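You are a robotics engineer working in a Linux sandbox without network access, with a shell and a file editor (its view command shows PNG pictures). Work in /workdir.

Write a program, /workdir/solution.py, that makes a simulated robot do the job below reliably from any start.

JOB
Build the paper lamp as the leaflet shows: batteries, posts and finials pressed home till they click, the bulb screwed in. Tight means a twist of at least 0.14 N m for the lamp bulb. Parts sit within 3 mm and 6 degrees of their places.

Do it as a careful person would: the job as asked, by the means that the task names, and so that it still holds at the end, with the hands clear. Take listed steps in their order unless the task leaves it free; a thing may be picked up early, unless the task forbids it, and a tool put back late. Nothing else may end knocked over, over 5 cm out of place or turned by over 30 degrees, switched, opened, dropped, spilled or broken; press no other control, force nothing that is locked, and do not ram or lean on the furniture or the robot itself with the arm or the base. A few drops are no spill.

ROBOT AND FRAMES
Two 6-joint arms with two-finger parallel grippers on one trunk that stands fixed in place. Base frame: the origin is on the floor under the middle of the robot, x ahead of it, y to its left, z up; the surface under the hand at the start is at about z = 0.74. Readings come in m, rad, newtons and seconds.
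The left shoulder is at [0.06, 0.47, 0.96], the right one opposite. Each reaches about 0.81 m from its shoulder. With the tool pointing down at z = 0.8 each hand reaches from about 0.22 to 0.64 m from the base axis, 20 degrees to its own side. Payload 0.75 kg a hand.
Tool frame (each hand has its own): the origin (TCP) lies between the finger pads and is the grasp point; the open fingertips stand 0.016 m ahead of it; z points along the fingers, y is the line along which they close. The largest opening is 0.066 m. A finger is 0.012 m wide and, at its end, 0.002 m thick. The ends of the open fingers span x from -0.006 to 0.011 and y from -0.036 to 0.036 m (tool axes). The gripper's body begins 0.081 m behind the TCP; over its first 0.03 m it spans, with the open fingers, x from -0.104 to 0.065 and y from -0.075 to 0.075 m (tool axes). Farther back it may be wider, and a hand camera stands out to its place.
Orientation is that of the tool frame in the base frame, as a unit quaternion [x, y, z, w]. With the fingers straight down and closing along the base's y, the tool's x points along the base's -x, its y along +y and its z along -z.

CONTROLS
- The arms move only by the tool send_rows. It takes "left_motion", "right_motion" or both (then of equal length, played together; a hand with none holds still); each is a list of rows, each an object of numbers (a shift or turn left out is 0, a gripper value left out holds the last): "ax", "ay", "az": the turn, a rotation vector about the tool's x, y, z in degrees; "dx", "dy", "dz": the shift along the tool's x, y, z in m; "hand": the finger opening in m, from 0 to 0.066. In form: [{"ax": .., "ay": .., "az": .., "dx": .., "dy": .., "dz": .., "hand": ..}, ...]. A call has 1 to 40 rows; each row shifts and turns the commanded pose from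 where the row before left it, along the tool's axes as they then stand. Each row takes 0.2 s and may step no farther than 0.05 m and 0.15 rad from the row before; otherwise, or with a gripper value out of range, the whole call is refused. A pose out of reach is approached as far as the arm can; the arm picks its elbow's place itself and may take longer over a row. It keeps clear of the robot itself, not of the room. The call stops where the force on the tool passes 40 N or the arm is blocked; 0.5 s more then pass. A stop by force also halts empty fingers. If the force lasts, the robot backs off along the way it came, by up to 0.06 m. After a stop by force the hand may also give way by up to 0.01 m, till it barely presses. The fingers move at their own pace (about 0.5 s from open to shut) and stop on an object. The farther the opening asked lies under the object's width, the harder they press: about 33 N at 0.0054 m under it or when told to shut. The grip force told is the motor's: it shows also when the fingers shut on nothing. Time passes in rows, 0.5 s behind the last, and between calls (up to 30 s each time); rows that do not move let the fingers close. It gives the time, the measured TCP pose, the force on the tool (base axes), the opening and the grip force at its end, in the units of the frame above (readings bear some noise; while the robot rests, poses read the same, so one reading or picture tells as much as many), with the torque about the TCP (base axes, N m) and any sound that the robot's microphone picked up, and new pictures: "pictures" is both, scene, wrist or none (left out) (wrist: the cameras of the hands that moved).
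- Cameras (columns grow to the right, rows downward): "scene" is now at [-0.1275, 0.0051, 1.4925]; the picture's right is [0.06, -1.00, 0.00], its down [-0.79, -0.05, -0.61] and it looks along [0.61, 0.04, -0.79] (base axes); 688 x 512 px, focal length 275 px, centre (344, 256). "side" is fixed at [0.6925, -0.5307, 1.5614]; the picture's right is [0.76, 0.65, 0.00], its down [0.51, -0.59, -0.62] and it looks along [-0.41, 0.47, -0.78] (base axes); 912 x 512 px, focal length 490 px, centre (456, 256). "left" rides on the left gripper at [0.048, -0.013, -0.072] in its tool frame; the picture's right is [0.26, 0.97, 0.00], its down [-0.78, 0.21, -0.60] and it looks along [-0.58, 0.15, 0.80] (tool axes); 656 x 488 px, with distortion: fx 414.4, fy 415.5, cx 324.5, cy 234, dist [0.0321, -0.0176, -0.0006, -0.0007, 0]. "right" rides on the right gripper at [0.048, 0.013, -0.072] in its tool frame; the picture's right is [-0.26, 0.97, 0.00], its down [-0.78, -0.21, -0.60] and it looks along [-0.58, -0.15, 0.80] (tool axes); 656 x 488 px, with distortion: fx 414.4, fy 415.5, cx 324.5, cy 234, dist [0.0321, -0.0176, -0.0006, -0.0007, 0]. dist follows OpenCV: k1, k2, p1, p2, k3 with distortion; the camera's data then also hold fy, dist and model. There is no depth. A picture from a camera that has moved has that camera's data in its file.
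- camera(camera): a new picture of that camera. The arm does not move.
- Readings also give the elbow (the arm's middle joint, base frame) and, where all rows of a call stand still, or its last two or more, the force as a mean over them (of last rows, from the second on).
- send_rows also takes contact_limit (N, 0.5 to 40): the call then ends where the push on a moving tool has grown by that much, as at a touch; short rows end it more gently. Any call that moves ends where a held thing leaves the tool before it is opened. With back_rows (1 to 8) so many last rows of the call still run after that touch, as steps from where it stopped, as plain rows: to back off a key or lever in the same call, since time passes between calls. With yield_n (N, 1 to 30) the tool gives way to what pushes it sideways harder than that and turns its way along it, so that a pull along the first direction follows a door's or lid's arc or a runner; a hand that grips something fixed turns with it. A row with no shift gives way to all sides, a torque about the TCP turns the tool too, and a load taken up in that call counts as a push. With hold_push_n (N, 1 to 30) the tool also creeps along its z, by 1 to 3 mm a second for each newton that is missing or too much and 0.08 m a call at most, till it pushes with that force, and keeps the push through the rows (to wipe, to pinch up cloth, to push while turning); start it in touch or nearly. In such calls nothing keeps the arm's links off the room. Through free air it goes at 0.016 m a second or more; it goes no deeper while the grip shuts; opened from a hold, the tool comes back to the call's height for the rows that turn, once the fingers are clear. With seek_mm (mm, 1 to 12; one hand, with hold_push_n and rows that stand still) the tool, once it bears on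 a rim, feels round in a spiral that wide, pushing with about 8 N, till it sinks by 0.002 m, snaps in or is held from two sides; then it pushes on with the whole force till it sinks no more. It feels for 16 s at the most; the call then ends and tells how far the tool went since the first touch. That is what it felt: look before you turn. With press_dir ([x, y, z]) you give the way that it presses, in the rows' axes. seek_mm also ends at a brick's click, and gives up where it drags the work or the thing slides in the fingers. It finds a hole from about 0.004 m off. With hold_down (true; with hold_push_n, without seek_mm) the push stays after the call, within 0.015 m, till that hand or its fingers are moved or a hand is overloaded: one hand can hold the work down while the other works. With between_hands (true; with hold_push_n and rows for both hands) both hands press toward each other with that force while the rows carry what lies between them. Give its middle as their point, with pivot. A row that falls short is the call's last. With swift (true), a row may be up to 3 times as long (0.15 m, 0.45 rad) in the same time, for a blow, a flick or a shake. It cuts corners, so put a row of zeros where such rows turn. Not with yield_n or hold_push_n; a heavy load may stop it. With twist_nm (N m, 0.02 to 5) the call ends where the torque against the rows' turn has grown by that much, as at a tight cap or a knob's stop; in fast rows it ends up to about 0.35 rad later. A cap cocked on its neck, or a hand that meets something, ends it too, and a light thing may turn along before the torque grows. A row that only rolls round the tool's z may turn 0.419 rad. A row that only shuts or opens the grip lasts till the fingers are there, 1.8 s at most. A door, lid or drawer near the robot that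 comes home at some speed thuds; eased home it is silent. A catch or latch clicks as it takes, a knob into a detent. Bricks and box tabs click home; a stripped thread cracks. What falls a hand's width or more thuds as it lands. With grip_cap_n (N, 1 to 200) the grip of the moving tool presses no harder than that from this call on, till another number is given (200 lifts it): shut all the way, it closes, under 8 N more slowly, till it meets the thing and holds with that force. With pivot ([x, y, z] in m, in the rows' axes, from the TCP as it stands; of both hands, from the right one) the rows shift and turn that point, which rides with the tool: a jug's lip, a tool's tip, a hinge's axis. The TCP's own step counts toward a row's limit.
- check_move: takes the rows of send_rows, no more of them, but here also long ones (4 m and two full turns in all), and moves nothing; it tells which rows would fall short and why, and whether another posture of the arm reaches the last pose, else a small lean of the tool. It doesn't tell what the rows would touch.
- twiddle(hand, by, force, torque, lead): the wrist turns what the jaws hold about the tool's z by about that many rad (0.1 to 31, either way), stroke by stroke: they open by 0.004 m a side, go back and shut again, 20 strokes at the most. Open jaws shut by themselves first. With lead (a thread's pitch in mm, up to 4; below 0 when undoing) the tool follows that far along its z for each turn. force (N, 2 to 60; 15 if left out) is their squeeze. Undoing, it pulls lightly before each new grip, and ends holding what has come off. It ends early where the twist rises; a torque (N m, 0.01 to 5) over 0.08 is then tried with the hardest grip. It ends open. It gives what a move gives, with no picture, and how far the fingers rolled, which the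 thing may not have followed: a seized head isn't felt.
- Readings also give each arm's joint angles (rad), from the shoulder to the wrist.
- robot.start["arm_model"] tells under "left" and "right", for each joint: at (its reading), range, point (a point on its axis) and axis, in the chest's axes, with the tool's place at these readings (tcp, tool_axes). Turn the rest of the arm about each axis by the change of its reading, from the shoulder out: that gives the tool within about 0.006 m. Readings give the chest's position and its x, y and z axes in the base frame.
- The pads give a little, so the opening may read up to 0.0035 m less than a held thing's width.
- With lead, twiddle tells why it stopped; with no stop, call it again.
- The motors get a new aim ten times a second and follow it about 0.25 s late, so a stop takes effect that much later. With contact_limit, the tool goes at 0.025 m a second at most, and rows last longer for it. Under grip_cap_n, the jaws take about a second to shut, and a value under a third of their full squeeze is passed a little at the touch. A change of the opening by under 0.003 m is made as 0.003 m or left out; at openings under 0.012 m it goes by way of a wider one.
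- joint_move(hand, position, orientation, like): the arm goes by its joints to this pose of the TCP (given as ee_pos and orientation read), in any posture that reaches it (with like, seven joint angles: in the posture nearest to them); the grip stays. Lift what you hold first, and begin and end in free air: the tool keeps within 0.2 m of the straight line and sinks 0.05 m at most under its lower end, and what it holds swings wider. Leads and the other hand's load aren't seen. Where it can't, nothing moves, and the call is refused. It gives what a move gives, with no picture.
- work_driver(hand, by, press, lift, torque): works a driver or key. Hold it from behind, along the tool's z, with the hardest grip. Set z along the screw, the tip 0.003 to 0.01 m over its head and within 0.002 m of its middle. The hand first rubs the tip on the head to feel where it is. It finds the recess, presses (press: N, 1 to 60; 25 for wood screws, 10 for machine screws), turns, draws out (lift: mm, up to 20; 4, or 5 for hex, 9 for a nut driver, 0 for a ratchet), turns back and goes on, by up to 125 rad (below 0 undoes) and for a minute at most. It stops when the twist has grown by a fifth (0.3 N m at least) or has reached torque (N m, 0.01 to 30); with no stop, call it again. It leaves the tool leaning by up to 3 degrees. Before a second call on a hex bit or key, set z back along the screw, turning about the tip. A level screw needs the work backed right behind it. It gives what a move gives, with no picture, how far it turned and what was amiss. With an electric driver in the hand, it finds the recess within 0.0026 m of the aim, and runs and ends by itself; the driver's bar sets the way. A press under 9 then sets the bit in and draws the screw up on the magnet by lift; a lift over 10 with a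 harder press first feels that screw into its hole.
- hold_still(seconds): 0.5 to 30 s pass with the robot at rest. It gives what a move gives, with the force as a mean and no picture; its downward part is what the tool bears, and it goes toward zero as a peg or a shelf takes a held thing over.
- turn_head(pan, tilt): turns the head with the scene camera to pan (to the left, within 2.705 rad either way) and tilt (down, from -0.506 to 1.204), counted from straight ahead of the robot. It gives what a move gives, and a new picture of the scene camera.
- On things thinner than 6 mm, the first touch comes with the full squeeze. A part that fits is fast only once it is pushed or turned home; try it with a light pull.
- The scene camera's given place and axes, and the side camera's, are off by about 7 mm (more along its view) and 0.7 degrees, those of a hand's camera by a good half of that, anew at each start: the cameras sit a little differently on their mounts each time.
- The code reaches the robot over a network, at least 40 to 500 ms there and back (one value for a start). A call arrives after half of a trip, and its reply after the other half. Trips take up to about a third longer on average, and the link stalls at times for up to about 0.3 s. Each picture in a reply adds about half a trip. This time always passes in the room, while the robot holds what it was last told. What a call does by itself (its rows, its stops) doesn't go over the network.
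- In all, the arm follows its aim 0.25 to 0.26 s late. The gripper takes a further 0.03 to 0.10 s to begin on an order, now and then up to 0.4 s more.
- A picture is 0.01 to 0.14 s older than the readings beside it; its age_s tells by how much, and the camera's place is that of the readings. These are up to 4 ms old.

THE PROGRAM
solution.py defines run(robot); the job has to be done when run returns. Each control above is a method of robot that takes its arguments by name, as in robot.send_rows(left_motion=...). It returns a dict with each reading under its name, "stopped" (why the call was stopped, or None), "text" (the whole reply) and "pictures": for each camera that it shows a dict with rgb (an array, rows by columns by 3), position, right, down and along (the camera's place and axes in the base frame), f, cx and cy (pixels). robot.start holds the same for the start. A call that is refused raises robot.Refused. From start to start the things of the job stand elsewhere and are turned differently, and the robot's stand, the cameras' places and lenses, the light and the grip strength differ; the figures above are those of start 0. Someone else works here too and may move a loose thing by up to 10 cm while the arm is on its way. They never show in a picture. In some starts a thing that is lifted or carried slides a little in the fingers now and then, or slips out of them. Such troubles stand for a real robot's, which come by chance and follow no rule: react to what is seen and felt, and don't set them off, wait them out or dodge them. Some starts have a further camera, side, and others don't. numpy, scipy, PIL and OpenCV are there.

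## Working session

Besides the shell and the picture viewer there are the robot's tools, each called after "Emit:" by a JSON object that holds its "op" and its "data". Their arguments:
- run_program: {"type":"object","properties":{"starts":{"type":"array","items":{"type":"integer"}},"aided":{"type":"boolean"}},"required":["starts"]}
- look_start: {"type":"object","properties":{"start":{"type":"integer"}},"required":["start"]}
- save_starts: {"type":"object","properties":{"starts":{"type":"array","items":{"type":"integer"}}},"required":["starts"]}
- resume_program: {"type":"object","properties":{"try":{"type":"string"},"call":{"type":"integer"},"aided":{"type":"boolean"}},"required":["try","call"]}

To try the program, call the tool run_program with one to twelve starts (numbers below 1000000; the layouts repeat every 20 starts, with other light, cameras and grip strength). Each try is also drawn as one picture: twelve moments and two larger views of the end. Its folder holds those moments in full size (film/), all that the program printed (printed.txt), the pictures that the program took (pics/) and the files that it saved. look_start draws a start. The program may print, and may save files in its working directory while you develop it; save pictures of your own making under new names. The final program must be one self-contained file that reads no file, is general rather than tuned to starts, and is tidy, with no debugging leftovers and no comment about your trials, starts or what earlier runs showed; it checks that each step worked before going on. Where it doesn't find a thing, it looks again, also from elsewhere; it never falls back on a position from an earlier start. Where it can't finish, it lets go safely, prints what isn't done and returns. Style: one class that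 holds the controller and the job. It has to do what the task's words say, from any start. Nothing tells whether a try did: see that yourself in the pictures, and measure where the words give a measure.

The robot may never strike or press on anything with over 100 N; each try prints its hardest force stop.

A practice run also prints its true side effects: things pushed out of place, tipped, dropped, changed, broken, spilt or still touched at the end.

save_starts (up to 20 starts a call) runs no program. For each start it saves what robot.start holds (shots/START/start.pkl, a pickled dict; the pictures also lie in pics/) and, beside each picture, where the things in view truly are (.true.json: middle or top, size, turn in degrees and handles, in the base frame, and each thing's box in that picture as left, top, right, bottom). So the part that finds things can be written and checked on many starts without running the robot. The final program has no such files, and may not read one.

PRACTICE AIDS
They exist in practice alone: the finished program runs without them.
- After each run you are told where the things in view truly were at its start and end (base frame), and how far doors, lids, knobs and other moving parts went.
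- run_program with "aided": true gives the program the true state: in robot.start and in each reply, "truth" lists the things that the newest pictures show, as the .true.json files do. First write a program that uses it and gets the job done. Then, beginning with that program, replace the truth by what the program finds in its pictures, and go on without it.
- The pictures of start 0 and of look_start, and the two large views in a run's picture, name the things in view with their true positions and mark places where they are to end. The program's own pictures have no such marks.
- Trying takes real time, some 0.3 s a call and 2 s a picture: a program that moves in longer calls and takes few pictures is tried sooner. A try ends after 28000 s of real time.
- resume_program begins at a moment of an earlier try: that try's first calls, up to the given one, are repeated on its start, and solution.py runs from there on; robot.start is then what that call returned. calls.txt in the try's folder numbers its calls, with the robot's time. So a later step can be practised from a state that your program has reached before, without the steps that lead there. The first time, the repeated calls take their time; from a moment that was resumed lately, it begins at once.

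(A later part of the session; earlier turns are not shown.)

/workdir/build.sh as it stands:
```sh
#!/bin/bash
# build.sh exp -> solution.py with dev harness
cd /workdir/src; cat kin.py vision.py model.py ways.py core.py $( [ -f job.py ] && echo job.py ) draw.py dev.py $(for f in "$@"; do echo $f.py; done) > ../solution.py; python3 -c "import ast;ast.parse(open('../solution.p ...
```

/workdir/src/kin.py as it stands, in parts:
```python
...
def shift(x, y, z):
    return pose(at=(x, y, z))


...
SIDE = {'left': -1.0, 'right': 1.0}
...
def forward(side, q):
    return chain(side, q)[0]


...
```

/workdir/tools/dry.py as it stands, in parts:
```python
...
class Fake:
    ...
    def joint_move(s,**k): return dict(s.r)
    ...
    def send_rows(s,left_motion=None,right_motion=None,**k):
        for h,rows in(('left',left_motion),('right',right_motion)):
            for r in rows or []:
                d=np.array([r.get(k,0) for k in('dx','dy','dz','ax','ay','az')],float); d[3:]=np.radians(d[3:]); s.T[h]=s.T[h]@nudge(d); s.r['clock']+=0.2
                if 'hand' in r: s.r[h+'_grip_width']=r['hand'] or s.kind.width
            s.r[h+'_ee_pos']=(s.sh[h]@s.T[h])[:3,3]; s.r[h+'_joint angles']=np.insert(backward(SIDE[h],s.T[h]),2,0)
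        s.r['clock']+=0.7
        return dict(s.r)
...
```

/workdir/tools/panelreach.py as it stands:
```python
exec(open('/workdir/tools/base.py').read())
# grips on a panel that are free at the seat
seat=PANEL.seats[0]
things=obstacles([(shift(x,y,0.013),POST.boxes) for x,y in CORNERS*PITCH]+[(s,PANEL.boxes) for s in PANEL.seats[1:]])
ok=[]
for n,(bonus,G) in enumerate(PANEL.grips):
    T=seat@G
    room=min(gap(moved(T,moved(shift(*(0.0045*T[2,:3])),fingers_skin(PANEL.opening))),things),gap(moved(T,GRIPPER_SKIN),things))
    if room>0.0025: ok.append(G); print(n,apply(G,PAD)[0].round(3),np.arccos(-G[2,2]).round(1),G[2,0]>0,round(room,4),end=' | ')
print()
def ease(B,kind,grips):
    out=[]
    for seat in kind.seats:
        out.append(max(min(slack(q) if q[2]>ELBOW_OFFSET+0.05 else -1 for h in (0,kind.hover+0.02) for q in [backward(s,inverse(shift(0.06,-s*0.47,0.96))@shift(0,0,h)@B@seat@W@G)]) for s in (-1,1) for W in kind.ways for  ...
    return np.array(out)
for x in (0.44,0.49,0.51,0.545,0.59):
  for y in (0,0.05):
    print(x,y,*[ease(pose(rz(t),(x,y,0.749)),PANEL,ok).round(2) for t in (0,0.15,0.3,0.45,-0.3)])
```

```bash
    def see_held(self, arm, slide=0.0003, turn=0.005, alone=False):
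        """Finds anew how the part lies in the jaws, allowing for a slight slide and turn, and for a sudden large one."""
        part = arm.held
        if self.has_dropped(arm):
            raise RuntimeError(f'the {part.model.name} slipped out of the jaws')
        self.loosen(part, self.pad_doubt(part, slide, turn))
        views = [self.snap(one) for one in ([arm] if alone else self.arms)]
        share, amount = support(self.register(views, [part]), [part])
        for slide, turn in ((0.004, 0.08), (0.008, 0.25)):
            if share > (0.75 if slide < 0.005 else 0.45):
                break
            rival, doubt = node(part.T.copy(), arm.tool, part.model), self.pad_doubt(part, slide, turn)
            scenes = [(view, self.scene(view, [], part)[1] + [rival], [rival]) for view in views]
            search([edges(*scene) for scene in scenes], [rival], doubt, self.rng)
            better, more = support(fit(scenes, [rival], [part.T], doubt))
            self.note('rival', share, amount, better, more, (offset(part.T, rival.T) * 1e3).round(1))
            if better > max(share + 0.1, 0.45) and more > 0.6 * amount:
                self.note('JUMP')
                part.T = rival.T
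                self.doubt(part, self.pad_doubt(part, 0.001, 0.02, 0.0004, part.model.twist))
                self.register(views, [part])
                break

    def watch(self, arm, goal):
        """Brings the other hand's camera to see the held part enter its seat, from beside this hand."""
        kind, other, across = arm.held.model, self.other(arm), arm.tool.T[:3, 1]
        arm.course = [self.over(arm, goal, height) for height in np.arange(0, kind.hover, 0.04)]
        marks = apply(self.base.T @ goal, [(x, 0, kind.entry + z) for x in (-kind.span, kind.span) for z in (0.002, 0.015)])
        self.relax(arm)
        try:
            self.travel(other, self.vantage(other, marks, 0.15 + kind.span,
                                            lambda along: 1.5 * abs(along @ across) - 2 * abs(along[2] + 0.45), [arm.held]), OPEN)
        except RuntimeError:
            self.note('no observer')
            self.park(other)
        self.see_held(arm, 0.002, 0.04)

    def nearest_way(self, part, seat):
        R = (inverse(self.base.T) @ placed(part))[:3, :3]
        return max(seat @ part.model.ways, key=lambda goal: (goal[:3, :3] * R).sum())

    def misfit(self, part, seat):
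        """How far the part is beside and above its seat and how much it is askew; and whether it is on its way in."""
        D = inverse(self.base.T @ self.nearest_way(part, seat)) @ placed(part)
        beside, above = np.hypot(*D[:2, 3]), D[2, 3]
        askew = np.arccos(min(D[2, 2], 1)) if len(part.model.ways) > 4 else np.linalg.norm(logm(D[:3, :3]))
        if beside < 0.02:
            self.note('misfit', part.model.name, (D[:3, 3] * 1e3).round(1), (logm(D[:3, :3]) * 1e3).round(0))
        return Record(beside=beside, above=above, askew=askew, inside=above < part.model.entry - 0.003 and beside < 0.005 and askew < 0.2)

    # ------------------------------------------------------------ handling

    @staticmethod
    def has_dropped(arm):
        return arm.held is not None and arm.width < max(0.4 * arm.held.model.width, arm.held.model.width - 0.006)

    def shut(self, arm, kind):
        """Shuts the jaws, and tells whether a part of this kind is between them."""
        arm.grips = kind
        self.send(arm, [{'hand': 0.0}], grip_cap_n=kind.squeeze)
        self.note('closed', arm.width)
        return max(0.4 * kind.width, kind.width - 0.004) < arm.width < kind.width + 0.003

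    def grasp(self, arm, part, grip):
        """Comes up to the part, sees that it is there, and shuts the jaws on it."""
        kind, giver = part.model, [one for one in self.arms if one.held is part]
        self.travel(arm, self.joints_for(arm, placed(part) @ grip @ shift(0, 0, -BACK)), kind.opening)
        for back in (BACK, 0.015):
            if back < BACK:
                self.glide(arm, placed(part) @ grip @ shift(0, 0, -back), rest=1)
            if giver:
                self.see_held(giver[0], 0.001, 0.02)
                continue
            if part.loose:
                self.loosen(part, self.resting_doubt(kind, part.T, 0.002, 0.04))
            result = self.look(arm, focus=[part])
            if not self.borne_out(result, part, 0.4 if part.loose else 0.27):
                part.astray = kind is not BASE
                raise RuntimeError(f'the {kind.name} is not where it was')
            if part.loose and back == BACK and kind in (FINIAL, POST) and self.reconsider(result.sights[0].view, part):
                raise RuntimeError(f'the {kind.name} lies another way round than it seemed')
        self.settle(arm, placed(part) @ grip)
        self.note('at part', arm.name, (apply(arm.tool.T, PAD) - apply(placed(part) @ grip, PAD)) * 1e3)
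        if not self.shut(arm, kind):
            part.astray = kind is not BASE and not giver
            raise RuntimeError(f'the jaws missed the {kind.name}')

    def attach(self, arm, part, grip):
        """Enters a part as held. The jaws have centred it and squared it to the pads."""
        pad = shift(*PAD)
        error = offset(arm.tool.T @ pad, placed(part) @ grip @ pad) * [1, 0, 1, 0, 1, 0]
        part.T, part.parent, arm.held = pad @ nudge(error) @ inverse(grip @ pad), arm.tool, part
        self.doubt(part, self.pad_doubt(part, 0.001, 0.02, 0.0004, part.model.twist))

    def let_go(self, arm):
        """Opens the jaws and draws the hand back along its fingers."""
        self.relax(arm)
        self.send(arm, [{'hand': min(max(arm.grips.opening, arm.width + 0.008), OPEN)}, {}])
        part, arm.held, arm.grips, arm.course, arm.stuck = arm.held, None, None, [], 0
        if part is not None:
            part.T, part.parent, part.clicked = placed(part), None, self.clicked
            self.doubt(part, variances([0.0015] * 3, [0.02] * 3))
        self.attempt(self.glide, arm, arm.tool.T @ shift(0, 0, -BACK))

    def take(self, arm, part, grip):
        self.park(self.other(arm))
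        self.grasp(arm, part, grip)
        part.origin, self.clicked = placed(part), False
        self.attach(arm, part, grip)

    def lift(self, arm):
        """Lifts the held part clear of what is round it. If it sticks, it is let go."""
        part, start = arm.held, arm.tool.T.copy()
        things, skin = self.surroundings(arm), moved(placed(part), shell(part.model.boxes, 0.012))
        height = next((height for height in np.arange(part.model.lift, 0.2, 0.01) if gap(moved(shift(0, 0, height), skin), things) > 0.003
                       or height > part.model.hover + 0.01), part.model.lift)
        for goal in np.linspace(0, height, int(height / 0.02) + 2)[1:]:
            reply = self.glide(arm, shift(0, 0, goal) @ start, step=0.004, free=False)
            self.note('lift', goal, (arm.tool.T - start)[:3, 3] * 1e3, reply[arm.name + '_force'])
            if not self.has_dropped(arm) and (reply['stopped'] or arm.tool.T[2, 3] < start[2, 3] + goal - 0.009):
                self.glide(arm, start, step=0.004, free=False)
                self.let_go(arm)
                part.astray = True
                raise RuntimeError(f'the {part.model.name} sticks')
            if self.has_dropped(arm):
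                break
        self.see_held(arm, 0.001, 0.03, alone=True)

    def lay_down(self, arm, rest):
        part = arm.held
        self.travel(arm, self.joints_for(arm, shift(0, 0, part.model.lift) @ rest @ inverse(part.T)))
        self.see_held(arm, 0.001, 0.03, alone=True)
        self.glide(arm, shift(0, 0, 0.008) @ rest @ inverse(part.T), free=False)
        self.glide(arm, shift(0, 0, -0.002) @ rest @ inverse(part.T), step=0.003, rest=1, free=False)
        self.let_go(arm)
        part.T, part.origin, part.loose = rest, rest, True
        self.doubt(part, self.resting_doubt(part.model, rest, 0.003, 0.08))
        part.astray = not self.borne_out(self.look(arm, focus=[part]), part, 0.4)

    def pass_over(self, giver, place, grip):
        part, taker = giver.held, self.other(giver)
        self.travel(giver, self.joints_for(giver, place @ inverse(part.T)))
        self.relax(giver)
        self.see_held(giver, 0.001, 0.03, alone=True)
        giver.course = [giver.tool.T]
        self.grasp(taker, part, grip)
        self.attach(taker, part, grip)
        giver.held = None
        self.let_go(giver)
        self.see_held(taker, 0.0005, 0.02)
        taker.course = [taker.tool.T]
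        self.park(giver)

    def over(self, arm, goal, height):
        """The pose of the tool that holds its part this high over the goal; a round part keeps its turn."""
        D = shift(0, 0, height) @ self.base.T @ goal
        if len(arm.held.model.ways) > 4:
            D[:3, :3] = upright(placed(arm.held))[:3, :3]
        return D @ inverse(arm.held.T)

    def press(self, arm, force):
        """Presses the held part straight down for a moment, and sees where that has left it."""
        self.play(arm, [arm.joints] * 4, rest=2, force=np.linspace(0.25, 1, 4) * force, free=False)
        self.note('pressed', force, self.reply[arm.name + '_force'], self.reply[arm.name + '_wrist_torque'], self.clicked)
        self.relax(arm)
        self.loosen(self.base, variances(0.0005, 0.0005, 0, 0, 0, 0.004))
        self.see_held(arm, 0.0007, 0.02)

    def thread(self, arm, goal, height, stray):
        """Lowers the held part through the opening that it meets at this height, and tells whether it went in."""
        part, aside = arm.held, shift(*self.rng.normal(0, stray, 2), 0)
        self.glide(arm, self.over(arm, goal, height + 0.007), step=0.005, rest=1)
        self.see_held(arm)
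        self.misfit(part, goal)
        self.glide(arm, *(aside @ self.over(arm, goal, height + way) for way in (0.0055, -0.007)), step=0.002, rest=1, free=False)
        self.see_held(arm, 0.0007, 0.03)
        for force, least in ((5, -0.002), (9, 0.001)):
            if least < height - self.misfit(part, goal).above < 0.005 and not self.clicked:
                self.press(arm, force)
        fit = self.misfit(part, goal)
        if self.clicked or (fit.above < height - 0.0045 and fit.beside < 0.004 and fit.askew < 0.15):
            return True
        self.note('RETRY')
        self.glide(arm, shift(0, 0, height + 0.005 - min(fit.above, height)) @ arm.tool.T, step=0.004, free=False)
        self.see_held(arm, 0.0007, 0.03)
        return False

    def put_in(self, arm, goal):
        """Brings the held part over its seat, threads it in and sends it home."""
        kind = arm.held.model
        self.travel(arm, self.joints_for(arm, shift(0, 0, kind.hover + 0.022) @ self.base.T @ goal @ inverse(arm.held.T)))
        self.clicked = False
        self.watch(arm, goal)
        for height in sorted({kind.hover, kind.entry}, reverse=True):
            if not any(self.thread(arm, goal, height, 0.0004 * attempt) for attempt in range(5)):
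                raise RuntimeError(f'the {kind.name} does not go in')
        if kind is BULB:
            return self.let_go(arm)
        self.send_home(arm, goal)

    def send_home(self, arm, goal):
        """Lowers a part that has entered its seat to the bottom, presses it home, lets go and checks."""
        part, kind = arm.held, arm.held.model
        above = self.misfit(part, goal).above
        while above > (0.005 if kind.push else 0.002) and not self.clicked:
            step = min(above, 0.032)
            self.glide(arm, self.over(arm, goal, above - step), step=0.004, rest=1, free=False)
            self.see_held(arm, 0.0007, 0.02)
            before, above = above, self.misfit(part, goal).above
            if before - above < 0.5 * step:
                break
        for force in np.array([1, 1.35, 1.7, 2.1]) * kind.push if kind.push else (4, 8):
            fit = self.misfit(part, goal)
            if not fit.inside or (self.clicked if kind.push else fit.above < 0.0012):
                break
            self.press(arm, force)
        if not self.clicked and self.misfit(part, goal).above > kind.entry - 0.003:
            raise RuntimeError(f'the {kind.name} does not go down')
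        self.let_go(arm)
        part.loose, part.origin, part.pushes = False, part.T, part.pushes + 1
        part.astray = not self.borne_out(self.look(*self.arms, focus=[part]), part, 0.25)

    def is_home(self, part, seat):
        fit = self.misfit(part, seat)
        if part.model is BULB or not fit.inside:
            return False
        if part.model.push:
            return part.clicked or (part.pushes > 1 and fit.above < 0.0012)
        return fit.above < 0.0025 + 0.0005 * part.pushes and fit.beside < 0.003 and fit.askew < 0.08

    def fix(self, part, seat):
        """Enters a part as built in."""
        part.T, part.parent, part.done = self.nearest_way(part, seat), self.base, True
        self.doubt(part, variances([0.0003] * 3, [0.004] * 3))
        self.note('DONE', part.model.name)

    def swing(self, arm, T, bulb, width, margin):
        """Joint readings that swing the tool from T clockwise round the socket, as far as the arm gets."""
        things, path = self.surroundings(arm, [bulb], other_arm=False), []
        for turn in np.arange(18) * -0.14:
            q = self.joints_for(arm, self.base.T @ pose(rz(turn)) @ inverse(self.base.T) @ T)
            if slack(q) < margin or self.clearance(arm, q, things, fingers_skin(width)) < 0.006:
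                break
            if path and np.abs(q - path[-1]).max() > 0.45:
                break
            path.append(q)
        return path

    def stroke(self, arm, bulb):
        """Turns the bulb once, bearing down so that the base stays. Tells the twist at the end, friction and all."""
        path = self.swing(arm, arm.tool.T, bulb, BULB.width, 0.08)
        if len(path) < 4:
            raise RuntimeError('there is no room to turn the bulb')
        reply = self.play(arm, [arm.joints] * 2 + path, rest=3, force=5, free=False)
        torque = np.array(reply[arm.name + '_wrist_torque'])
        twist = torque @ (UP - forward(arm.side, arm.joints)[:3, 2]) / 2
        self.note('stroke', len(path), twist, reply[arm.name + '_force'], torque, arm.width)
        return None if reply['stopped'] else twist

    def screw_in(self, bulb, seat):
        """Turns the bulb stroke by stroke till the pads slip on it against a twist well beyond what is asked."""
        bulb.T, bulb.parent, bulb.loose = shift(0, 0, self.misfit(bulb, seat).above) @ seat, self.base, False
        starts = [(len(self.swing(arm, placed(bulb) @ grip, bulb, BULB.opening, 0.15)) - 6 * np.hypot(*grip[:2, 2]), arm, grip)
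                  for arm in self.arms for _, first in BULB_TURNING_GRIPS for grip in BULB.ways @ first]
        _, arm, grip = max(starts, key=lambda start: start[0] + self.rng.normal(0, self.setbacks))
        self.park(self.other(arm))
        self.doubt(bulb, variances(0.0005, 0.0005, 0.0015, 0.02, 0.02, 0.001))
        self.grasp(arm, bulb, grip)
        twists, tight = [], 0
        for _ in range(30):
            twist = self.stroke(arm, bulb)
            self.relax(arm)
            self.send(arm, [{'hand': BULB.opening}])
            if twist is not None:
                twists.append(twist)
                usual = np.median(twists[:max(len(twists) - 1 - tight, 1)]) if len(twists) > 3 else 0.15
                tight = tight + 1 if twist > min(usual, 0.25) + 0.17 else 0
            start = self.base.T @ shift(*bulb.T[:3, 3]) @ grip
            if twist is not None:
                self.play(arm, self.swing(arm, start, bulb, BULB.opening, 0.05)[::-2] or [arm.joints], rest=1)
            self.loosen(self.base, variances(0.0015, 0.0015, 0, 0, 0, 0.03))
            self.loosen(bulb, variances(0, 0, 0.001, 0.003, 0.003, 0))
            if not self.borne_out(self.look(arm, focus=[self.base, bulb]), bulb, 0.25):
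                bulb.astray = True
                raise RuntimeError('the bulb is not in its socket')
            if tight >= 2 and self.misfit(bulb, seat).above < 0.003 + 0.0005 * (tight - 2):
                self.let_go(arm)
                return self.fix(bulb, seat)
            self.misfit(bulb, seat)
            self.settle(arm, self.base.T @ shift(*bulb.T[:3, 3]) @ grip)
            if not self.shut(arm, BULB):
                raise RuntimeError('the jaws missed the bulb')
        raise RuntimeError('the bulb does not get tight')

    def make_room(self):
        """Slides and turns the base a little by its socket, if the far panel would be out of reach otherwise."""
        ease = self.panel_ease(self.base.T)
        self.note('ease', ease)
        if ease > 0.22:
            return
        built = [part for part in self.parts if rides_on(part, self.base)]
        things, skin = self.surroundings(self.left, built + self.fixtures[:1], other_arm=False), shell(BASE.boxes, 0.012)
        goals = []
        for x, y, turn in product((0, -0.012, -0.025, -0.036), (-0.012, 0, 0.012), np.linspace(-0.36, 0.36, 9)):
            T = pose(rz(turn), (x, y, 0))
            room = min(gap(moved(self.base.T @ nudge(offset(self.base.T, T) * t), skin), things) for t in (0.35, 0.7, 1))
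            if room > 0.005:
                goals.append((min(self.panel_ease(T), 0.32) - np.hypot(x, y) - 0.1 * abs(turn) + 3 * min(room, 0.015) - 0.045, T))
        merit, goal = max(goals, key=lambda option: option[0], default=(ease, None))
        holds = [hold for hold in self.holds_on(self.base) if merit > ease + 0.02 and slack(self.joints_for(hold.arm, goal @ hold.grip)) > 0.1]
        if not holds:
            return
        hold = max(holds, key=lambda hold: hold.merit)
        self.note('ROOM', goal[:3, 3], logm(goal[:3, :3]), merit, hold.arm.name)
        self.park(self.other(hold.arm))
        self.grasp(hold.arm, self.base, hold.grip)
        start = hold.arm.tool.T.copy()
        self.glide(hold.arm, goal @ inverse(self.base.T) @ start, step=0.003, rest=1, free=False)
        T = upright(hold.arm.tool.T @ inverse(start) @ self.base.T)
        self.base.T = pose(T[:3, :3], (*(hold.arm.tool.T @ inverse(hold.grip))[:2, 3], self.base.T[2, 3]))
        self.loosen(self.base, variances(0.002, 0.002, 0, 0, 0, 0.08))
        self.let_go(hold.arm)
        for _ in range(2):
            self.look(hold.arm, focus=[self.base])
            self.loosen(self.base, variances(0.001, 0.001, 0, 0, 0, 0.01))
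        self.note('base', self.base.T[:3, 3], logm(self.base.T[:3, :3]))

    # ------------------------------------------------------------ the job

    def attempt(self, step, *arguments):
        """Does a step, and tells whether it went through."""
        try:
            step(*arguments)
            return True
        except (RuntimeError, np.linalg.LinAlgError, self.robot.Refused) as trouble:
            print(f'Setback: {trouble}.')
            self.note('SETBACK', trouble)
            return False

    def free_hands(self, seat=None):
        """Opens jaws that have nothing to carry."""
        for arm in self.arms:
            arm.course = []
            if self.has_dropped(arm):
                arm.held.astray = True
            if arm.grips is not None:
                if arm.held is None or arm.held.astray or (seat is not None and self.misfit(arm.held, seat).inside):
                    self.let_go(arm)

    def advance(self, kind, seat):
        """Does the next step toward getting a part of this kind into the seat, from wherever things are."""
        self.free_hands(seat)
        for part in [part for part in self.parts if part.astray]:
            self.find_again(part, seat)
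        spare = [part for part in self.parts if part.model is kind and not part.done]
        for arm in self.arms:
            if arm.held is not None:
                if kind is BULB and not self.setbacks:
                    self.make_room()
                return self.carry_on(arm, seat)
        for part in spare:
            if self.is_home(part, seat):
                return self.fix(part, seat)
            if self.misfit(part, seat).inside:
                return self.screw_in(part, seat) if kind is BULB else self.push_again(part, seat)
        plans = [plan for part in spare for plan in self.plans(part, self.holds_on(part), seat, self.margin)]
        if not plans:
            self.search_for(kind)
            raise RuntimeError(f'no {kind.name} is within reach')
        plan = max(plans, key=lambda plan: plan.merit)
        self.note('TAKE', kind.name, plan.part.T[:3, 3], plan.hold.arm.name, 'z', plan.hold.grip[:3, 2], 'at', apply(plan.hold.grip, PAD), plan.step.func.__name__, plan.merit)
        self.take(plan.hold.arm, plan.part, plan.hold.grip)
        self.lift(plan.hold.arm)

    def carry_on(self, arm, seat):
        """Does the best next step with the part in the hand."""
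        plans = self.plans(arm.held, [Record(merit=0, bonus=0, arm=arm, grip=inverse(arm.held.T))], seat, 0.0)
        arm.stuck += 1
        if not plans:
            raise RuntimeError(f'no way leads on with the {arm.held.model.name}')
        plan = max(plans, key=lambda plan: plan.merit)
        self.note('STEP', plan.step.func.__name__, arm.name, plan.merit)
        plan.step()

    def push_again(self, part, seat):
        """Grips a part that is in its seat but not home and pushes it on; if that is no use, takes it out."""
        hold = max(self.holds_on(part), key=lambda hold: hold.merit + hold.bonus, default=None)
        if hold is None:
            raise RuntimeError(f'the {part.model.name} is not home and cannot be gripped')
        self.note('AGAIN', part.model.name, part.pushes)
        goal, part.loose = self.nearest_way(part, seat), False
        self.take(hold.arm, part, hold.grip)
        if part.pushes > 2:
            part.pushes = 0
            return self.lift(hold.arm)
        self.watch(hold.arm, goal)
        self.send_home(hold.arm, goal)

    def built(self, kind):
        return sum(part.model is kind and part.done for part in self.parts)

    def install(self, kind, number):
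        self.setbacks = 0
        for _ in range(30):
            self.setbacks += not self.attempt(self.advance, kind, kind.seats[number])
            if self.built(kind) > number:
                return
            if self.setbacks > 9:
                break
        raise RuntimeError(f'{kind.name} {number + 1} could not be put in')

    def put_away(self, arm):
        """Lays the held part back where it came from, or else on a free spot of the mat."""
        part, hold = arm.held, Record(arm=arm, grip=inverse(arm.held.T))
        things = self.surroundings(arm, other_arm=False)
        for T in [part.origin, *self.resting_places(part)]:
            for _, rest in self.layings(hold, part.model, T, things):
                if self.attempt(self.lay_down, arm, rest) or arm.held is None or self.has_dropped(arm):
                    return

    def assemble(self):
        self.survey()
        self.attempt(self.make_room)
        for kind in STEPS:
            for number in range(len(kind.seats)):
                self.install(kind, number)

    def build(self):
        """Does the job, and leaves the hands empty and clear."""
        finished = self.attempt(self.assemble)
        self.attempt(self.free_hands)
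        for arm in self.arms:
            if arm.held is not None:
                self.attempt(self.put_away, arm)
        self.attempt(self.free_hands)
        for arm in self.arms:
            if self.base is not None:
                self.attempt(self.park, arm)
        missing = [f'{len(kind.seats) - self.built(kind)} x {kind.name}' for kind in STEPS if self.built(kind) < len(kind.seats)]
        print('The lamp is built.' if finished else f'Not put in: {", ".join(missing)}.')
EOF
python3 - <<'EOF'
def sub(old, new, count=1, path='src/core.py'):
    s=open(path).read()
    assert old in s, (path, old)
    open(path,'w').write(s.replace(old,new,count))
sub('from functools import partial\n','from functools import partial\nfrom itertools import product\n',path='src/kin.py')
EOF
cat > src/dev.py <<'EOF'
import sys, time, pickle, os, traceback
cv2.setNumThreads(1)
np.set_printoptions(precision=4,suppress=True,linewidth=220)
def fmt(x):
    if isinstance(x,(float,np.floating)): return f'{x:.4g}'
    if isinstance(x,np.ndarray): return np.array2string(x,precision=4,separator=' ')
    return str(x)
class Spy:
    def __init__(s,r): s.r=r; s.n=0; s.b=None
    def __getattr__(s,k):
        f=getattr(s.r,k)
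        if k in('start','Refused') or not callable(f): return f
        def g(**a):
            s.n+=1; s.last=r=f(**a)
            if s.b is not None:
                s.b.clock=r.get('clock',s.b.clock)
                extra=[l for l in r.get('text','').split('\n') if l.strip() and not l.startswith(('left_','right_','chest','head','clock','left joints','right joints'))]
                if k in('camera','joint_move','turn_head'): extra=[l for l in extra if 'heard' in l or 'stop' in l]
                if extra: s.b.note('REPLY',k,'|'.join(extra)[:260])
            return r
        return g
class Dev(LampBuilder):
    def __init__(self,robot):
        self.out=open('dev.txt','w',buffering=1); self.log=[]; self.clock=0; self.calls=0; self.shot=0; self.t0=time.time(); self.overlays=True; self.pending=None
        super().__init__(Spy(robot)); self.robot.b=self
    def note(self,*a): print(f'[{self.robot.n} {self.clock:.0f}]',*map(fmt,a),file=self.out)
    def note_play(self,arm,path,free): self.pending=dict(path=np.array(path),free=free,learnt=arm.learnt.copy())
    def send(self,arm,rows,**o):
        q0=arm.joints.copy(); aim=arm.aim.copy(); pend,self.pending=self.pending,None
        r=super().send(arm,rows,**o); self.reply=r
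        self.log.append(dict(h=arm.name,n=self.robot.n,q0=q0,aim0=aim,rows=rows,q=arm.joints.copy(),o=o,T=arm.tool.T.copy(),play=pend,r={k:v for k,v in r.items() if k!='pictures'}))
        return r
    def measure_mount(self,arm):
        r=super().measure_mount(arm); self.note('mount',arm.name,support(r)[0],(offset(arm.mount,arm.camera.T)*1e3).round(1)); return r
    def snap(self,arm):
        v=super().snap(arm); v.call=self.robot.n; return v
    def register(self,views,focus=()):
        T0=[v.arm.tool.T.copy() for v in views]; F0=[p.T.copy() for p in focus]
        r=super().register(views,focus); self.shot+=1
        self.note('see',self.shot,*[f'{v.arm.name[0]} {(offset(T,v.arm.tool.T)*1e3).round(1).tolist()}' for v,T in zip(views,T0)],'%.2f/%d'%support(r),*[f'{p.model.name} {"%.2f/%d"%support(r,[p])} {(offset(T,p.T)*1e3).round(1).tolist()}' for p,T in zip(focus,F0)])
        if self.overlays:
            for seen in r.sights: cv2.imwrite(f'see{self.shot:03d}_{seen.view.arm.name}.jpg',draw(seen,1.5),[1,85])
        self.log.append(dict(shot=self.shot,views=[dict(call=v.call,h=v.arm.name,C=placed(v.camera),bodies=[(b.model.name,placed(b)) for b in self.bodies()]) for i,v in enumerate(views)]))
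        return r
    def save(self):
        import resource
        self.note('cpu',time.process_time(),'real',time.time()-self.t0,'MB',resource.getrusage(0).ru_maxrss//1024)
        pickle.dump(self.log,open('log.pkl','wb'))
    def checkpoint(self,name):
        self.calls=self.robot.n
        d={k:v for k,v in vars(self).items() if k not in('robot','out','log')}
        models={id(m):k for k,m in globals().items() if isinstance(m,Record) and hasattr(m,'boxes')}; models.update({id(m):f'FINGERS[{i}]' for i,m in enumerate(FINGERS)})
        class P(pickle.Pickler):
            def persistent_id(s,o): return models.get(id(o))
        with open(f'state_{name}.pkl','wb') as f: P(f).dump(d)
        self.note('CHECKPOINT',name,'call',self.calls)
    def advance(self,kind,seat):
        self.checkpoint(str(self.robot.n)); return super().advance(kind,seat)
    @classmethod
    def restore(cls,robot,path):
        class U(pickle.Unpickler):
            def persistent_load(s,k): return eval(k)
        self=cls.__new__(cls); vars(self).update(U(open(path,'rb')).load())
        self.robot=Spy(robot); self.robot.n=self.calls; self.robot.b=self; self.out=open('dev.txt','w',buffering=1); self.log=[]; self.t0=time.time()
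        return self
def guarded(b,f):
    try: f(b)
    except Exception: b.note(traceback.format_exc()); print(traceback.format_exc()[-300:])
    b.save()
EOF
cat > src/full.py <<'EOF'
def run(robot): guarded(Dev(robot),Dev.build)
EOF
cat > tools/dry.py <<'EOF'
# kinematic dry run from the true places: dry.py START [NCHARS]
import pickle,sys,os,json,glob
K=int(sys.argv[1]); d='/tmp/dry/start'+sys.argv[1]; os.makedirs(d,exist_ok=True); os.chdir(d)
exec(compile(open('/workdir/solution.py').read(),'/workdir/solution.py','exec'))
class Fake:
    class Refused(Exception): pass
    def __init__(s,k):
        s.start=pickle.load(open(f'/workdir/shots/{k}/start.pkl','rb')); s.r={k:v for k,v in s.start.items() if k not in('pictures','arm_model')}; s.r['text']=''
        s.sh={h:shift(0.06,-SIDE[h]*0.47,0.96) for h in SIDE}; s.T={h:forward(SIDE[h],np.delete(s.start[h+'_joint angles'],2)) for h in SIDE}
    def joint_move(s,**k): return dict(s.r)
    def camera(s,camera): return {'pictures':{camera:s.start['pictures'][camera]}}
    def send_rows(s,left_motion=None,right_motion=None,**k):
        for h,rows in(('left',left_motion),('right',right_motion)):
            for r in rows or []:
                d=np.array([r.get(k,0) for k in('dx','dy','dz','ax','ay','az')],float); d[3:]=np.radians(d[3:]); s.T[h]=s.T[h]@nudge(d); s.r['clock']+=0.2
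                if 'hand' in r: s.r[h+'_grip_width']=r['hand'] or s.kind.width
            s.r[h+'_ee_pos']=(s.sh[h]@s.T[h])[:3,3]; s.r[h+'_joint angles']=np.insert(backward(SIDE[h],s.T[h]),2,0)
        s.r['clock']+=0.7
        return dict(s.r)
SAG*=0; FRICTION*=0; STIFFNESS*=1e6
def look(s,*a,**k): s.robot.r.r['clock']+=0.3*len(a); s.pics=getattr(s,'pics',0)+len(a); return Record(good=True,sights=[Record(view=None)])
Dev.look=look; Dev.borne_out=lambda *a:True; Dev.reconsider=lambda *a:False; Dev.checkpoint=lambda *a:None
Dev.see_held=lambda s,arm,*a,alone=False: look(s,*[0]*(2-alone))
op=Dev.press
def press(s,arm,f): op(s,arm,f); s.clicked=f>9
Dev.press=press
og=Dev.shut
def shut(s,arm,kind): s.robot.r.kind=kind; return og(s,arm,kind)
Dev.shut=shut
ost=Dev.stroke
def stroke(s,arm,bulb):
    q=arm.tool.T.copy(); ost(s,arm,bulb); a=abs(logm(arm.tool.T[:3,:3]@q[:3,:3].T)[2]); bulb.T[2,3]-=a*0.00048
    if bulb.T[2,3]<0.03: bulb.T[2,3]=0.03; return 0.5
    return 0.1
Dev.stroke=stroke
def survey(s):
    if 'STATE' in os.environ:
        o=Dev.restore(s.robot.r,'/workdir/runs/'+os.environ['STATE']); keep={k:getattr(s,k) for k in('robot','out','berth')}; vars(s).update(vars(o)); vars(s).update(keep)
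        for arm in s.arms: arm.learnt*=0; arm.anchored=True; arm.aim=arm.joints; s.robot.r.T[arm.name]=forward(arm.side,arm.joints); s.robot.r.r[arm.name+'_grip_width']=arm.width
        return
    th={}
    for f in glob.glob(f'/workdir/shots/{K}/pics/*.true.json'):
        for t in json.load(open(f))['things']: th[t['name'],tuple(t['centre'])]=t
    fr=[t for t in th.values() if t['name']=='top frame'][0]['centre']; s.stand=shift(-fr[0],0.22-fr[1],-TABLE_HEIGHT)
    for kind,T in LAYOUT: s.add_part(kind,T.copy(),variances(kind.play))
    s.base=s.parts[0]
    for t in th.values():
        kind={'lamp roof':ROOF,'lamp bulb':BULB,'lamp battery':BATTERY,'brass finial':FINIAL}.get(t['name'])
        if kind:
            yaw=np.radians(t['yaw']); rng=np.random.default_rng(K+len(s.parts)+int(os.environ.get('SEED',0))*100)
            for i in range(50):
                R=rz(yaw if t['tilt']<5 else yaw+rng.choice([-1,1])*np.pi/2 if kind is BATTERY else rng.uniform(0,7))@ry(np.radians(t['tilt']))
                T=pose(R,apply(s.stand,t['centre']))@shift(0,0,-t['size'][2]/2)
                if gap(moved(T,shell(kind.boxes,0.01)),s.surroundings(s.left,s.fixtures[:1],other_arm=False))>0: break
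            s.add_part(kind,T,np.eye(6)*1e-6,loose=True)
    if s.wanted(): s.add_part(FINIAL,pose(rz(K)@LYING,(0.07,-0.43,0.005)) if K in(3,7,9,14) else shift(0.07,-0.33,0),np.eye(6)*1e-6,loose=True)
    for arm in s.arms: arm.tool.T=s.tool_at(arm,arm.joints)
    for arm in s.arms: s.park(arm)
Dev.survey=survey
on=Dev.note
Dev.note=lambda s,*a: on(s,*a) if a[0] not in('misfit','closed','at part','pressed','lift','stroke') else None
osv=Dev.save
Dev.save=lambda s:(s.note('pics',s.pics),osv(s))
DRY=True
run(Fake(K))
print(open('dev.txt').read()[-int(sys.argv[2]):])
EOF
cat > tools/dryall.sh <<'EOF'
#!/bin/bash
# dryall.sh "starts"
cd /workdir
echo $1 | tr ' ' '\n' | xargs -P2 -I{} sh -c "python3 tools/dry.py {} 1 >/dev/null 2>&1"
for k in $1; do f=/tmp/dry/start$k/dev.txt; echo "$k: $(grep -c DONE $f) done $(grep -c TAKE $f) takes $(grep -c 'STEP lay' $f) lay $(grep -c 'STEP pass' $f) pass $(grep -c 'no observer' $f) noobs $(grep -c ROOM $f) room | $(grep -E '^[A-Za-z]*Error' $f) $(grep SETBACK $f | cut -d' ' -f4- | uniq -c | tr -s ' \n' ' ') | $(grep pics $f) $(tail -1 $f | cut -d' ' -f3-4)"; done
EOF
./build.sh full && time python3 tools/dry.py 0 6000
```

```text
e "/workdir/solution.py", line 1618, in grasp
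    if part.loose and back == BACK and kind in (FINIAL, POST) and self.reconsider(result.sights[0].view, part):
                                       ^^^^^^^^^^^^^^^^^^^^^^
ValueError: operands could not be broadcast together with shapes (50,4) (26,4) 

[4 4] ease -0.08598
[4 4] ROOM [0. 0. 0.] [ 0.    0.   -0.18] 0.302 right
[12 19] base [0.0002 0.0007 0.    ] [-0.     -0.     -0.1803]
[12 19] TAKE battery [-0.1819  0.1026  0.007 ] left z [ 0.932   0.     -0.3624] at [-0.0005  0.      0.0412] put_in 3.125
[14 31] Traceback (most recent call last):
  File "/workdir/solution.py", line 2060, in guarded
    try: f(b)
         ~^^^
  File "/workdir/solution.py", line 1968, in build
    finished = self.attempt(self.assemble)
  File "/workdir/solution.py", line 1871, in attempt
    step(*arguments)
    ~~~~^^^^^^^^^^^^
  File "/workdir/solution.py", line 1964, in assemble
    self.install(kind, number)
    ~~~~~~~~~~~~^^^^^^^^^^^^^^
  File "/workdir/solution.py", line 1943, in install
    self.setbacks += not self.attempt(self.advance, kind, kind.seats[number])
                         ~~~~~~~~~~~~^^^^^^^^^^^^^^^^^^^^^^^^^^^^^^^^^^^^^^^^
  File "/workdir/solution.py", line 1871, in attempt
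    step(*arguments)
    ~~~~^^^^^^^^^^^^
  File "/workdir/solution.py", line 2051, in advance
    self.checkpoint(str(self.robot.n)); return super().advance(kind,seat)
                                               ~~~~~~~~~~~~~~~^^^^^^^^^^^
  File "/workdir/solution.py", line 1910, in advance
    self.take(plan.hold.arm, plan.part, plan.hold.grip)
    ~~~~~~~~~^^^^^^^^^^^^^^^^^^^^^^^^^^^^^^^^^^^^^^^^^^
  File "/workdir/solution.py", line 1645, in take
    self.grasp(arm, part, grip)
    ~~~~~~~~~~^^^^^^^^^^^^^^^^^
  File "/workdir/solution.py", line 1618, in grasp
    if part.loose and back == BACK and kind in (FINIAL, POST) and self.reconsider(result.sights[0].view, part):
                                       ^^^^^^^^^^^^^^^^^^^^^^
ValueError: operands could not be broadcast together with shapes (50,4) (26,4) 

[14 31] pics 5
[14 31] cpu 3.539 real 2.978 MB 91

real	0m3.507s
user	0m3.477s
sys	0m0.100s
```

```bash
cd /workdir; sed -i 's/kind in (FINIAL, POST)/among(kind, (FINIAL, POST))/' src/job.py; python3 tools/panelreach.py | cut -c1-900; ./build.sh full && time python3 tools/dry.py 0 9000 | cut -c1-170
```

```text
0 0.0 0.2 False 0.0306 | 1 0.0 0.2 True 0.0314 | 2 0.0 0.3 False 0.0257 | 3 0.0 0.3 True 0.0265 | 4 0.0 0.4 False 0.0208 | 5 0.0 0.4 True 0.0219 | 6 0.0 0.5 False 0.0169 | 7 0.0 0.5 True 0.017 | 8 0.0 0.6 False 0.0128 | 9 0.0 0.6 True 0.0126 | 10 0.0 0.7 False 0.0102 | 11 0.0 0.7 True 0.01 | 12 0.0 0.8 False 0.0096 | 13 0.0 0.8 True 0.0101 | 14 0.0 0.9 False 0.0102 | 15 0.0 0.9 True 0.0087 | 16 0.0 1.0 False 0.0064 | 17 0.0 1.0 True 0.0044 | 18 0.0 1.1 False 0.003 | 19 0.0 1.1 True 0.003 | 20 0.0 1.2 False 0.003 | 21 0.0 1.2 True 0.003 | 24 0.015 0.2 False 0.0281 | 25 0.015 0.2 True 0.0281 | 26 0.015 0.3 False 0.022 | 27 0.015 0.3 True 0.0278 | 28 0.015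 0.4 False 0.0151 | 29 0.015 0.4 True 0.0275 | 30 0.015 0.5 False 0.0094 | 31 0.015 0.5 True 0.0238 | 32 0.015 0.6 False 0.0044 | 33 0.015 0.6 True 0.0184 | 35 0.015 0.7 True 0.0142 | 37 0.015 0.8 True 0.0104 | 39 0.015 0.9 True 0.0092 | 4
0.44 0 [0.45 0.7  0.7  0.61] [0.54 0.64 0.65 0.67] [0.49 0.54 0.58 0.67] [0.48 0.51 0.56 0.58] [0.49 0.58 0.54 0.67]
0.44 0.05 [0.56 0.71 0.56 0.67] [0.61 0.76 0.62 0.66] [0.57 0.68 0.56 0.62] [0.54 0.57 0.46 0.6 ] [0.41 0.65 0.61 0.75]
0.49 0 [0.25 0.63 0.63 0.61] [0.4  0.56 0.61 0.6 ] [0.48 0.44 0.51 0.5 ] [0.38 0.42 0.46 0.43] [0.48 0.51 0.44 0.5 ]
0.49 0.05 [0.37 0.66 0.46 0.67] [0.49 0.7  0.55 0.59] [0.54 0.63 0.48 0.57] [0.47 0.52 0.39 0.52] [0.39 0.56 0.54 0.61]
0.51 0 [-1.    0.6   0.6   0.61] [0.32 0.51 0.58 0.55] [0.44 0.41 0.46 0.42] [0.37 0.39 0.41 0.4 ] [0.44 0.46 0.41 0.42]
0.51 0.05 [0.28 0.64 0.42 0.67] [0.42 0.67 0.49 0.61] [0.53 0.59 0.44 0.51] [0.48 0.47 0.35 0.51] [0.34 0.51 0.51 0.55]
0.545 0 [-1.    0.53  0.53  0.5 ] [-1.    0.43  0.52  0.52] [0.32 0.34 0.4  0.43] [0.36 0.33 0.38 0.39] [0.32 0.4  0.34 0.43]
0.545 0.05 [-1.    0.6   0.34  0.6 ] [0.28 0.6  0.42 0.59] [0.41 0.51 0.39 0.49] [0.45 0.39 0.25 0.48] [0.02 0.49 0.45 0.39]
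0.59 0 [-1.    0.41  0.41  0.34] [-1.    0.32  0.45  0.42] [-1.    0.17  0.3   0.42] [0.25 0.26 0.27 0.28] [-1.    0.3   0.17  0.42]
0.59 0.05 [-1.    0.52  0.16  0.43] [-1.    0.48  0.32  0.54] [0.12 0.4  0.32 0.5 ] [0.35 0.24 0.18 0.38] [-1.    0.38  0.38  0.34]
The lamp is built.
[4 4] ease -0.08598
[4 4] ROOM [0. 0. 0.] [ 0.    0.   -0.18] 0.302 right
[12 19] base [0.0002 0.0007 0.    ] [-0.     -0.     -0.1803]
[12 19] TAKE battery [-0.1819  0.1026  0.007 ] left z [ 0.932   0.     -0.3624] at [-0.0005  0.      0.0412] put_in 3.125
[19 38] STEP put_in left 1.609
[30 67] DONE battery
[30 67] TAKE battery [-0.1708 -0.0115  0.007 ] left z [ 0.8608 -0.2307 -0.4536] at [-0.0022  0.0006  0.0461] put_in 1
[37 85] STEP put_in left 1.2
[48 113] DONE battery
[48 113] TAKE bulb [-0.1706 -0.0824  0.0058] left z [ 0.8534 -0.4927 -0.17  ] at [ 0.0017 -0.001   0.0487] put_in 2.355
[56 137] ease 0.3837
[56 137] STEP put_in left 1.274
[142 317] DONE bulb
[142 317] TAKE post [-0.155  0.15   0.001] right z [ 0.      0.7833 -0.6216] at [0.     0.0031 0.0475] put_in 3.574
[149 337] STEP put_in right 1.926
[160 362] DONE post
[160 362] TAKE post [-0.155  0.345  0.001] left z [-0.7174  0.     -0.6967] at [-0.0029  0.      0.0672] put_in 3.749
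[168 389] STEP put_in left 1.939
[180 421] DONE post
[180 421] TAKE post [-0.155  0.28   0.001] left z [-0.7174  0.     -0.6967] at [-0.0029  0.      0.0472] put_in 3.875
[188 446] STEP put_in left 1.781
[200 480] DONE post
[200 480] TAKE post [-0.155  0.215  0.001] left z [ 0.      0.7174 -0.6967] at [0.     0.0029 0.0472] put_in 4.14
[207 498] STEP put_in left 2.091
[218 527] DONE post
[218 527] TAKE panel [-0.16   -0.1505  0.    ] right z [ 0.8415  0.     -0.5403] at [0.    0.    0.127] put_in 3.211
[225 546] STEP put_in right 1.491
[244 597] AGAIN panel 1
[255 618] DONE panel
[255 618] TAKE panel [-0.16   -0.2705  0.    ] right z [-0.3894  0.     -0.9211] at [ 0.028 -0.     0.127] pass_over 0.6493
[262 636] STEP pass_over right -1.489
[272 661] STEP put_in left 2.111
[286 701] DONE panel
[286 701] TAKE panel [-0.16   -0.3305  0.    ] right z [-0.7174  0.     -0.6967] at [ 0.    -0.     0.127] put_in 3.785
[293 720] STEP put_in right 2.048
[307 765] DONE panel
[307 765] TAKE panel [-0.16   -0.2105  0.    ] right z [-0.5646  0.     -0.8253] at [0.    0.    0.127] put_in 4.015
[314 790] STEP put_in right 1.966
[332 834] AGAIN panel 1
[344 867] DONE panel
[344 867] TAKE frame [0.    0.22  0.012] left z [-0.     -0.6442 -0.7648] at [-0.0607 -0.0026  0.0029] put_in 4.206
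[351 888] STEP put_in left 2.111
[360 913] DONE frame
[360 913] TAKE finial [ 0.07 -0.33  0.  ] right z [ 0.3917  0.6784 -0.6216] at [0.0004 0.0007 0.0109] put_in 3.881
[368 938] STEP put_in right 1.839
[379 969] DONE finial
[379 969] TAKE finial [-0.047  -0.284  -0.0005] right z [ 0.      0.4794 -0.8776] at [0.     0.0005 0.0106] put_in 4.184
[386 990] STEP put_in right 2.093
[398 1025] DONE finial
[398 1025] TAKE finial [-0.079  -0.154  -0.0005] right z [ 0.2823  0.489  -0.8253] at [0.0003 0.0005 0.0107] put_in 4.04
[406 1051] STEP put_in right 2.067
[418 1086] DONE finial
[418 1086] TAKE finial [ 0.088  -0.193  -0.0005] right z [ 0.2754 -0.2754 -0.9211] at [ 0.0003 -0.0003  0.0106] put_in 4.111
[425 1105] STEP put_in right 2.145
[436 1129] DONE finial
[436 1129] TAKE roof [ 0.01 -0.19  0.  ] right z [ 0.1667  0.6223 -0.7648] at [-0.0001 -0.0003  0.0329] put_in 4.205
[443 1148] STEP put_in right 2.106
[456 1182] AGAIN roof 1
[467 1204] DONE roof
[469 1211] pics 336
[469 1211] cpu 35.14 real 34.68 MB 97

real	0m35.056s
user	0m35.150s
sys	0m0.060s
```

```bash
cd /workdir; sed -i "s/if a\[0\] not in('misfit','closed','at part','pressed','lift','stroke') else None/if 'V' in os.environ or a[0] not in('misfit','closed','at part','pressed','lift','stroke') else None/" tools/dry.py; V=1 python3 tools/dry.py 0 1 >/dev/null; grep -B14 -A8 "AGAIN" /tmp/dry/start0/dev.txt | tail -50 | cut -c1-150; grep stroke /tmp/dry/start0/dev.txt | head -3
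```

```text
[255 618] misfit panel [ 0.3 -0.   0.8] [-0. -2.  1.]
[255 618] DONE panel
--
[321 810] misfit panel [ -0.    0.2 127.3] [-0.  1. -0.]
[321 810] misfit panel [ -0.    0.2 127.3] [-0.  1. -0.]
[321 810] misfit panel [ -0.    0.2 127.3] [-0.  1. -0.]
[322 813] misfit panel [-0.1  0.3 95.8] [-0.  1. -1.]
[323 817] misfit panel [-0.3 -0.  64.3] [-0.  1. -0.]
[324 820] misfit panel [-0.3  0.  32.8] [-0.  1. -0.]
[325 823] misfit panel [-0.3  0.1  1.3] [-0.  1. -0.]
[325 823] misfit panel [-0.3  0.1  1.3] [-0.  1. -0.]
[326 825] pressed 4 [0.1, 0.8, 0.8] [0.0, -0.05, -0.01] False
[327 826] misfit panel [-1.1  0.1  2.4] [-1.  4. -1.]
[328 829] pressed 8 [0.1, 0.8, 0.8] [0.0, -0.05, -0.01] False
[329 830] misfit panel [-1.9  0.1  3.4] [-1.  7. -2.]
[332 834] misfit panel [-2.3  0.1  3.9] [-1.  9. -2.]
[332 834] misfit panel [-2.3  0.1  3.9] [-1.  9. -2.]
[332 834] AGAIN panel 1
[337 853] at part right [0.0662 0.1256 0.3592]
[338 853] closed 0.005
[340 861] misfit panel [-2.7  0.1  4.4] [-2. 10. -3.]
[341 863] misfit panel [-0.2 -0.3  0.3] [-1.  1. -0.]
[341 863] misfit panel [-0.2 -0.3  0.3] [-1.  1. -0.]
[341 863] misfit panel [-0.2 -0.3  0.3] [-1.  1. -0.]
[344 867] misfit panel [-0.6 -0.3  0.8] [-1.  2. -1.]
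[344 867] DONE panel
--
[443 1148] lift 0.03 [ 0.109   0.4522 30.3441] [0.1, 0.8, 0.8]
[443 1148] STEP put_in right 2.106
[448 1168] misfit roof [ 0.3 -0.  15.5] [ 1.  0. -1.]
[449 1172] misfit roof [0.1 0.1 1.4] [ 1.  0. -0.]
[449 1172] misfit roof [0.1 0.1 1.4] [ 1.  0. -0.]
[449 1172] misfit roof [0.1 0.1 1.4] [ 1.  0. -0.]
[449 1172] misfit roof [0.1 0.1 1.4] [ 1.  0. -0.]
[449 1172] misfit roof [0.1 0.1 1.4] [ 1.  0. -0.]
[450 1174] pressed 4 [0.1, 0.8, 0.8] [0.0, -0.05, -0.01] False
[451 1175] misfit roof [0.2 0.4 2.3] [ 4.  1. -1.]
[452 1177] pressed 8 [0.1, 0.8, 0.8] [0.0, -0.05, -0.01] False
[453 1178] misfit roof [0.3 0.6 3.2] [ 6.  1. -2.]
[456 1182] misfit roof [0.3 0.8 3.7] [ 8.  1. -2.]
[456 1182] misfit roof [0.3 0.8 3.7] [ 8.  1. -2.]
[456 1182] AGAIN roof 1
[460 1192] at part left [-0.535  -0.4666  0.0346]
[461 1193] closed 0.0175
[463 1198] misfit roof [-0.5 -0.6  3.7] [ 8.  1. -6.]
[464 1199] misfit roof [-0.4 -0.4 -0.4] [ 1.  1. -1.]
[464 1199] misfit roof [-0.4 -0.4 -0.4] [ 1.  1. -1.]
[464 1199] misfit roof [-0.4 -0.4 -0.4] [ 1.  1. -1.]
[467 1204] misfit roof [-1.  -1.2 -0.4] [ 1.  1. -3.]
[467 1204] DONE roof
[70 178] stroke 15 0.007617 [0.0, 0.2, 0.9] [ 0.05 -0.02  0.01] 0.04
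[76 191] stroke 15 0.007624 [0.0, 0.2, 0.9] [ 0.05 -0.02  0.01] 0.04
[82 204] stroke 15 0.007624 [0.0, 0.2, 0.9] [ 0.05 -0.02  0.01] 0.04
```

```bash
cd /workdir; python3 - <<'EOF'
s=open('tools/dry.py').read()
s=s.replace("    def joint_move(s,**k): return dict(s.r)\n","    def joint_move(s,hand,like,**k):\n        s.T[hand]=forward(SIDE[hand],np.delete(like,2)); return s.send_rows()\n")
s=s.replace("s.sh={h:shift(0.06,-SIDE[h]*0.47,0.96) for h in SIDE}","s.sh={h:shift(*np.add(s.start['chest position'],s.start['arm_model'][h]['point'][1])) for h in SIDE}")
open('tools/dry.py','w').write(s)
EOF
time tools/dryall.sh "0 1 3 5 6 7 8 9 10 11 12 13 14 15 16 17 18 19"
```

```text
0: 17 done 17 takes 0 lay 1 pass 0 noobs 1 room |   | [407 1068] pics 292 cpu 32.49
1: 17 done 17 takes 0 lay 0 pass 0 noobs 0 room |   | [382 1037] pics 282 cpu 30.28
3: 7 done 9 takes 1 lay 10 pass 0 noobs 1 room |   10 no free way for the arm 1 panel 1 could not be put in  | [274 655] pics 138 cpu 32.09
5: 17 done 19 takes 2 lay 1 pass 0 noobs 1 room |   | [432 1144] pics 300 cpu 67.31
6: 17 done 18 takes 1 lay 1 pass 0 noobs 0 room |   | [405 1108] pics 296 cpu 54.97
7: 17 done 18 takes 1 lay 0 pass 0 noobs 0 room |   | [392 1061] pics 290 cpu 40.22
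8: 17 done 20 takes 3 lay 1 pass 0 noobs 1 room |   | [446 1210] pics 305 cpu 59.38
9: 17 done 18 takes 1 lay 6 pass 0 noobs 1 room |   5 no free way for the arm  | [428 1126] pics 305 cpu 57.22
10: 17 done 19 takes 2 lay 2 pass 0 noobs 1 room |   | [436 1137] pics 308 cpu 75.37
11: 17 done 18 takes 1 lay 1 pass 0 noobs 1 room |   | [426 1150] pics 301 cpu 51.45
12: 17 done 18 takes 1 lay 1 pass 0 noobs 2 room |   | [456 1212] pics 308 cpu 68.07
13: 7 done 10 takes 2 lay 10 pass 0 noobs 1 room |   10 no free way for the arm 1 panel 1 could not be put in  | [266 646] pics 140 cpu 46.1
14: 17 done 20 takes 3 lay 2 pass 1 noobs 1 room |   | [449 1153] pics 314 cpu 75.69
15: 17 done 19 takes 2 lay 0 pass 0 noobs 0 room |   | [409 1100] pics 288 cpu 55.03
16: 17 done 19 takes 2 lay 2 pass 0 noobs 1 room |   | [438 1119] pics 309 cpu 69.2
17: 2 done 4 takes 1 lay 0 pass 0 noobs 1 room |   1 a straight way is out of reach 1 the bulb does not get tight 6 a straight way is out of reach 2 there is no room to turn the bulb 1 bulb 1 could not be put in  | [291 579] pics 88 cpu 14.92
18: 17 done 19 takes 2 lay 1 pass 0 noobs 1 room |   | [430 1142] pics 306 cpu 48.67
19: 17 done 18 takes 1 lay 0 pass 0 noobs 0 room |   | [391 1043] pics 287 cpu 47.74
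real	8m13.416s
user	15m27.473s
sys	0m1.222s
```

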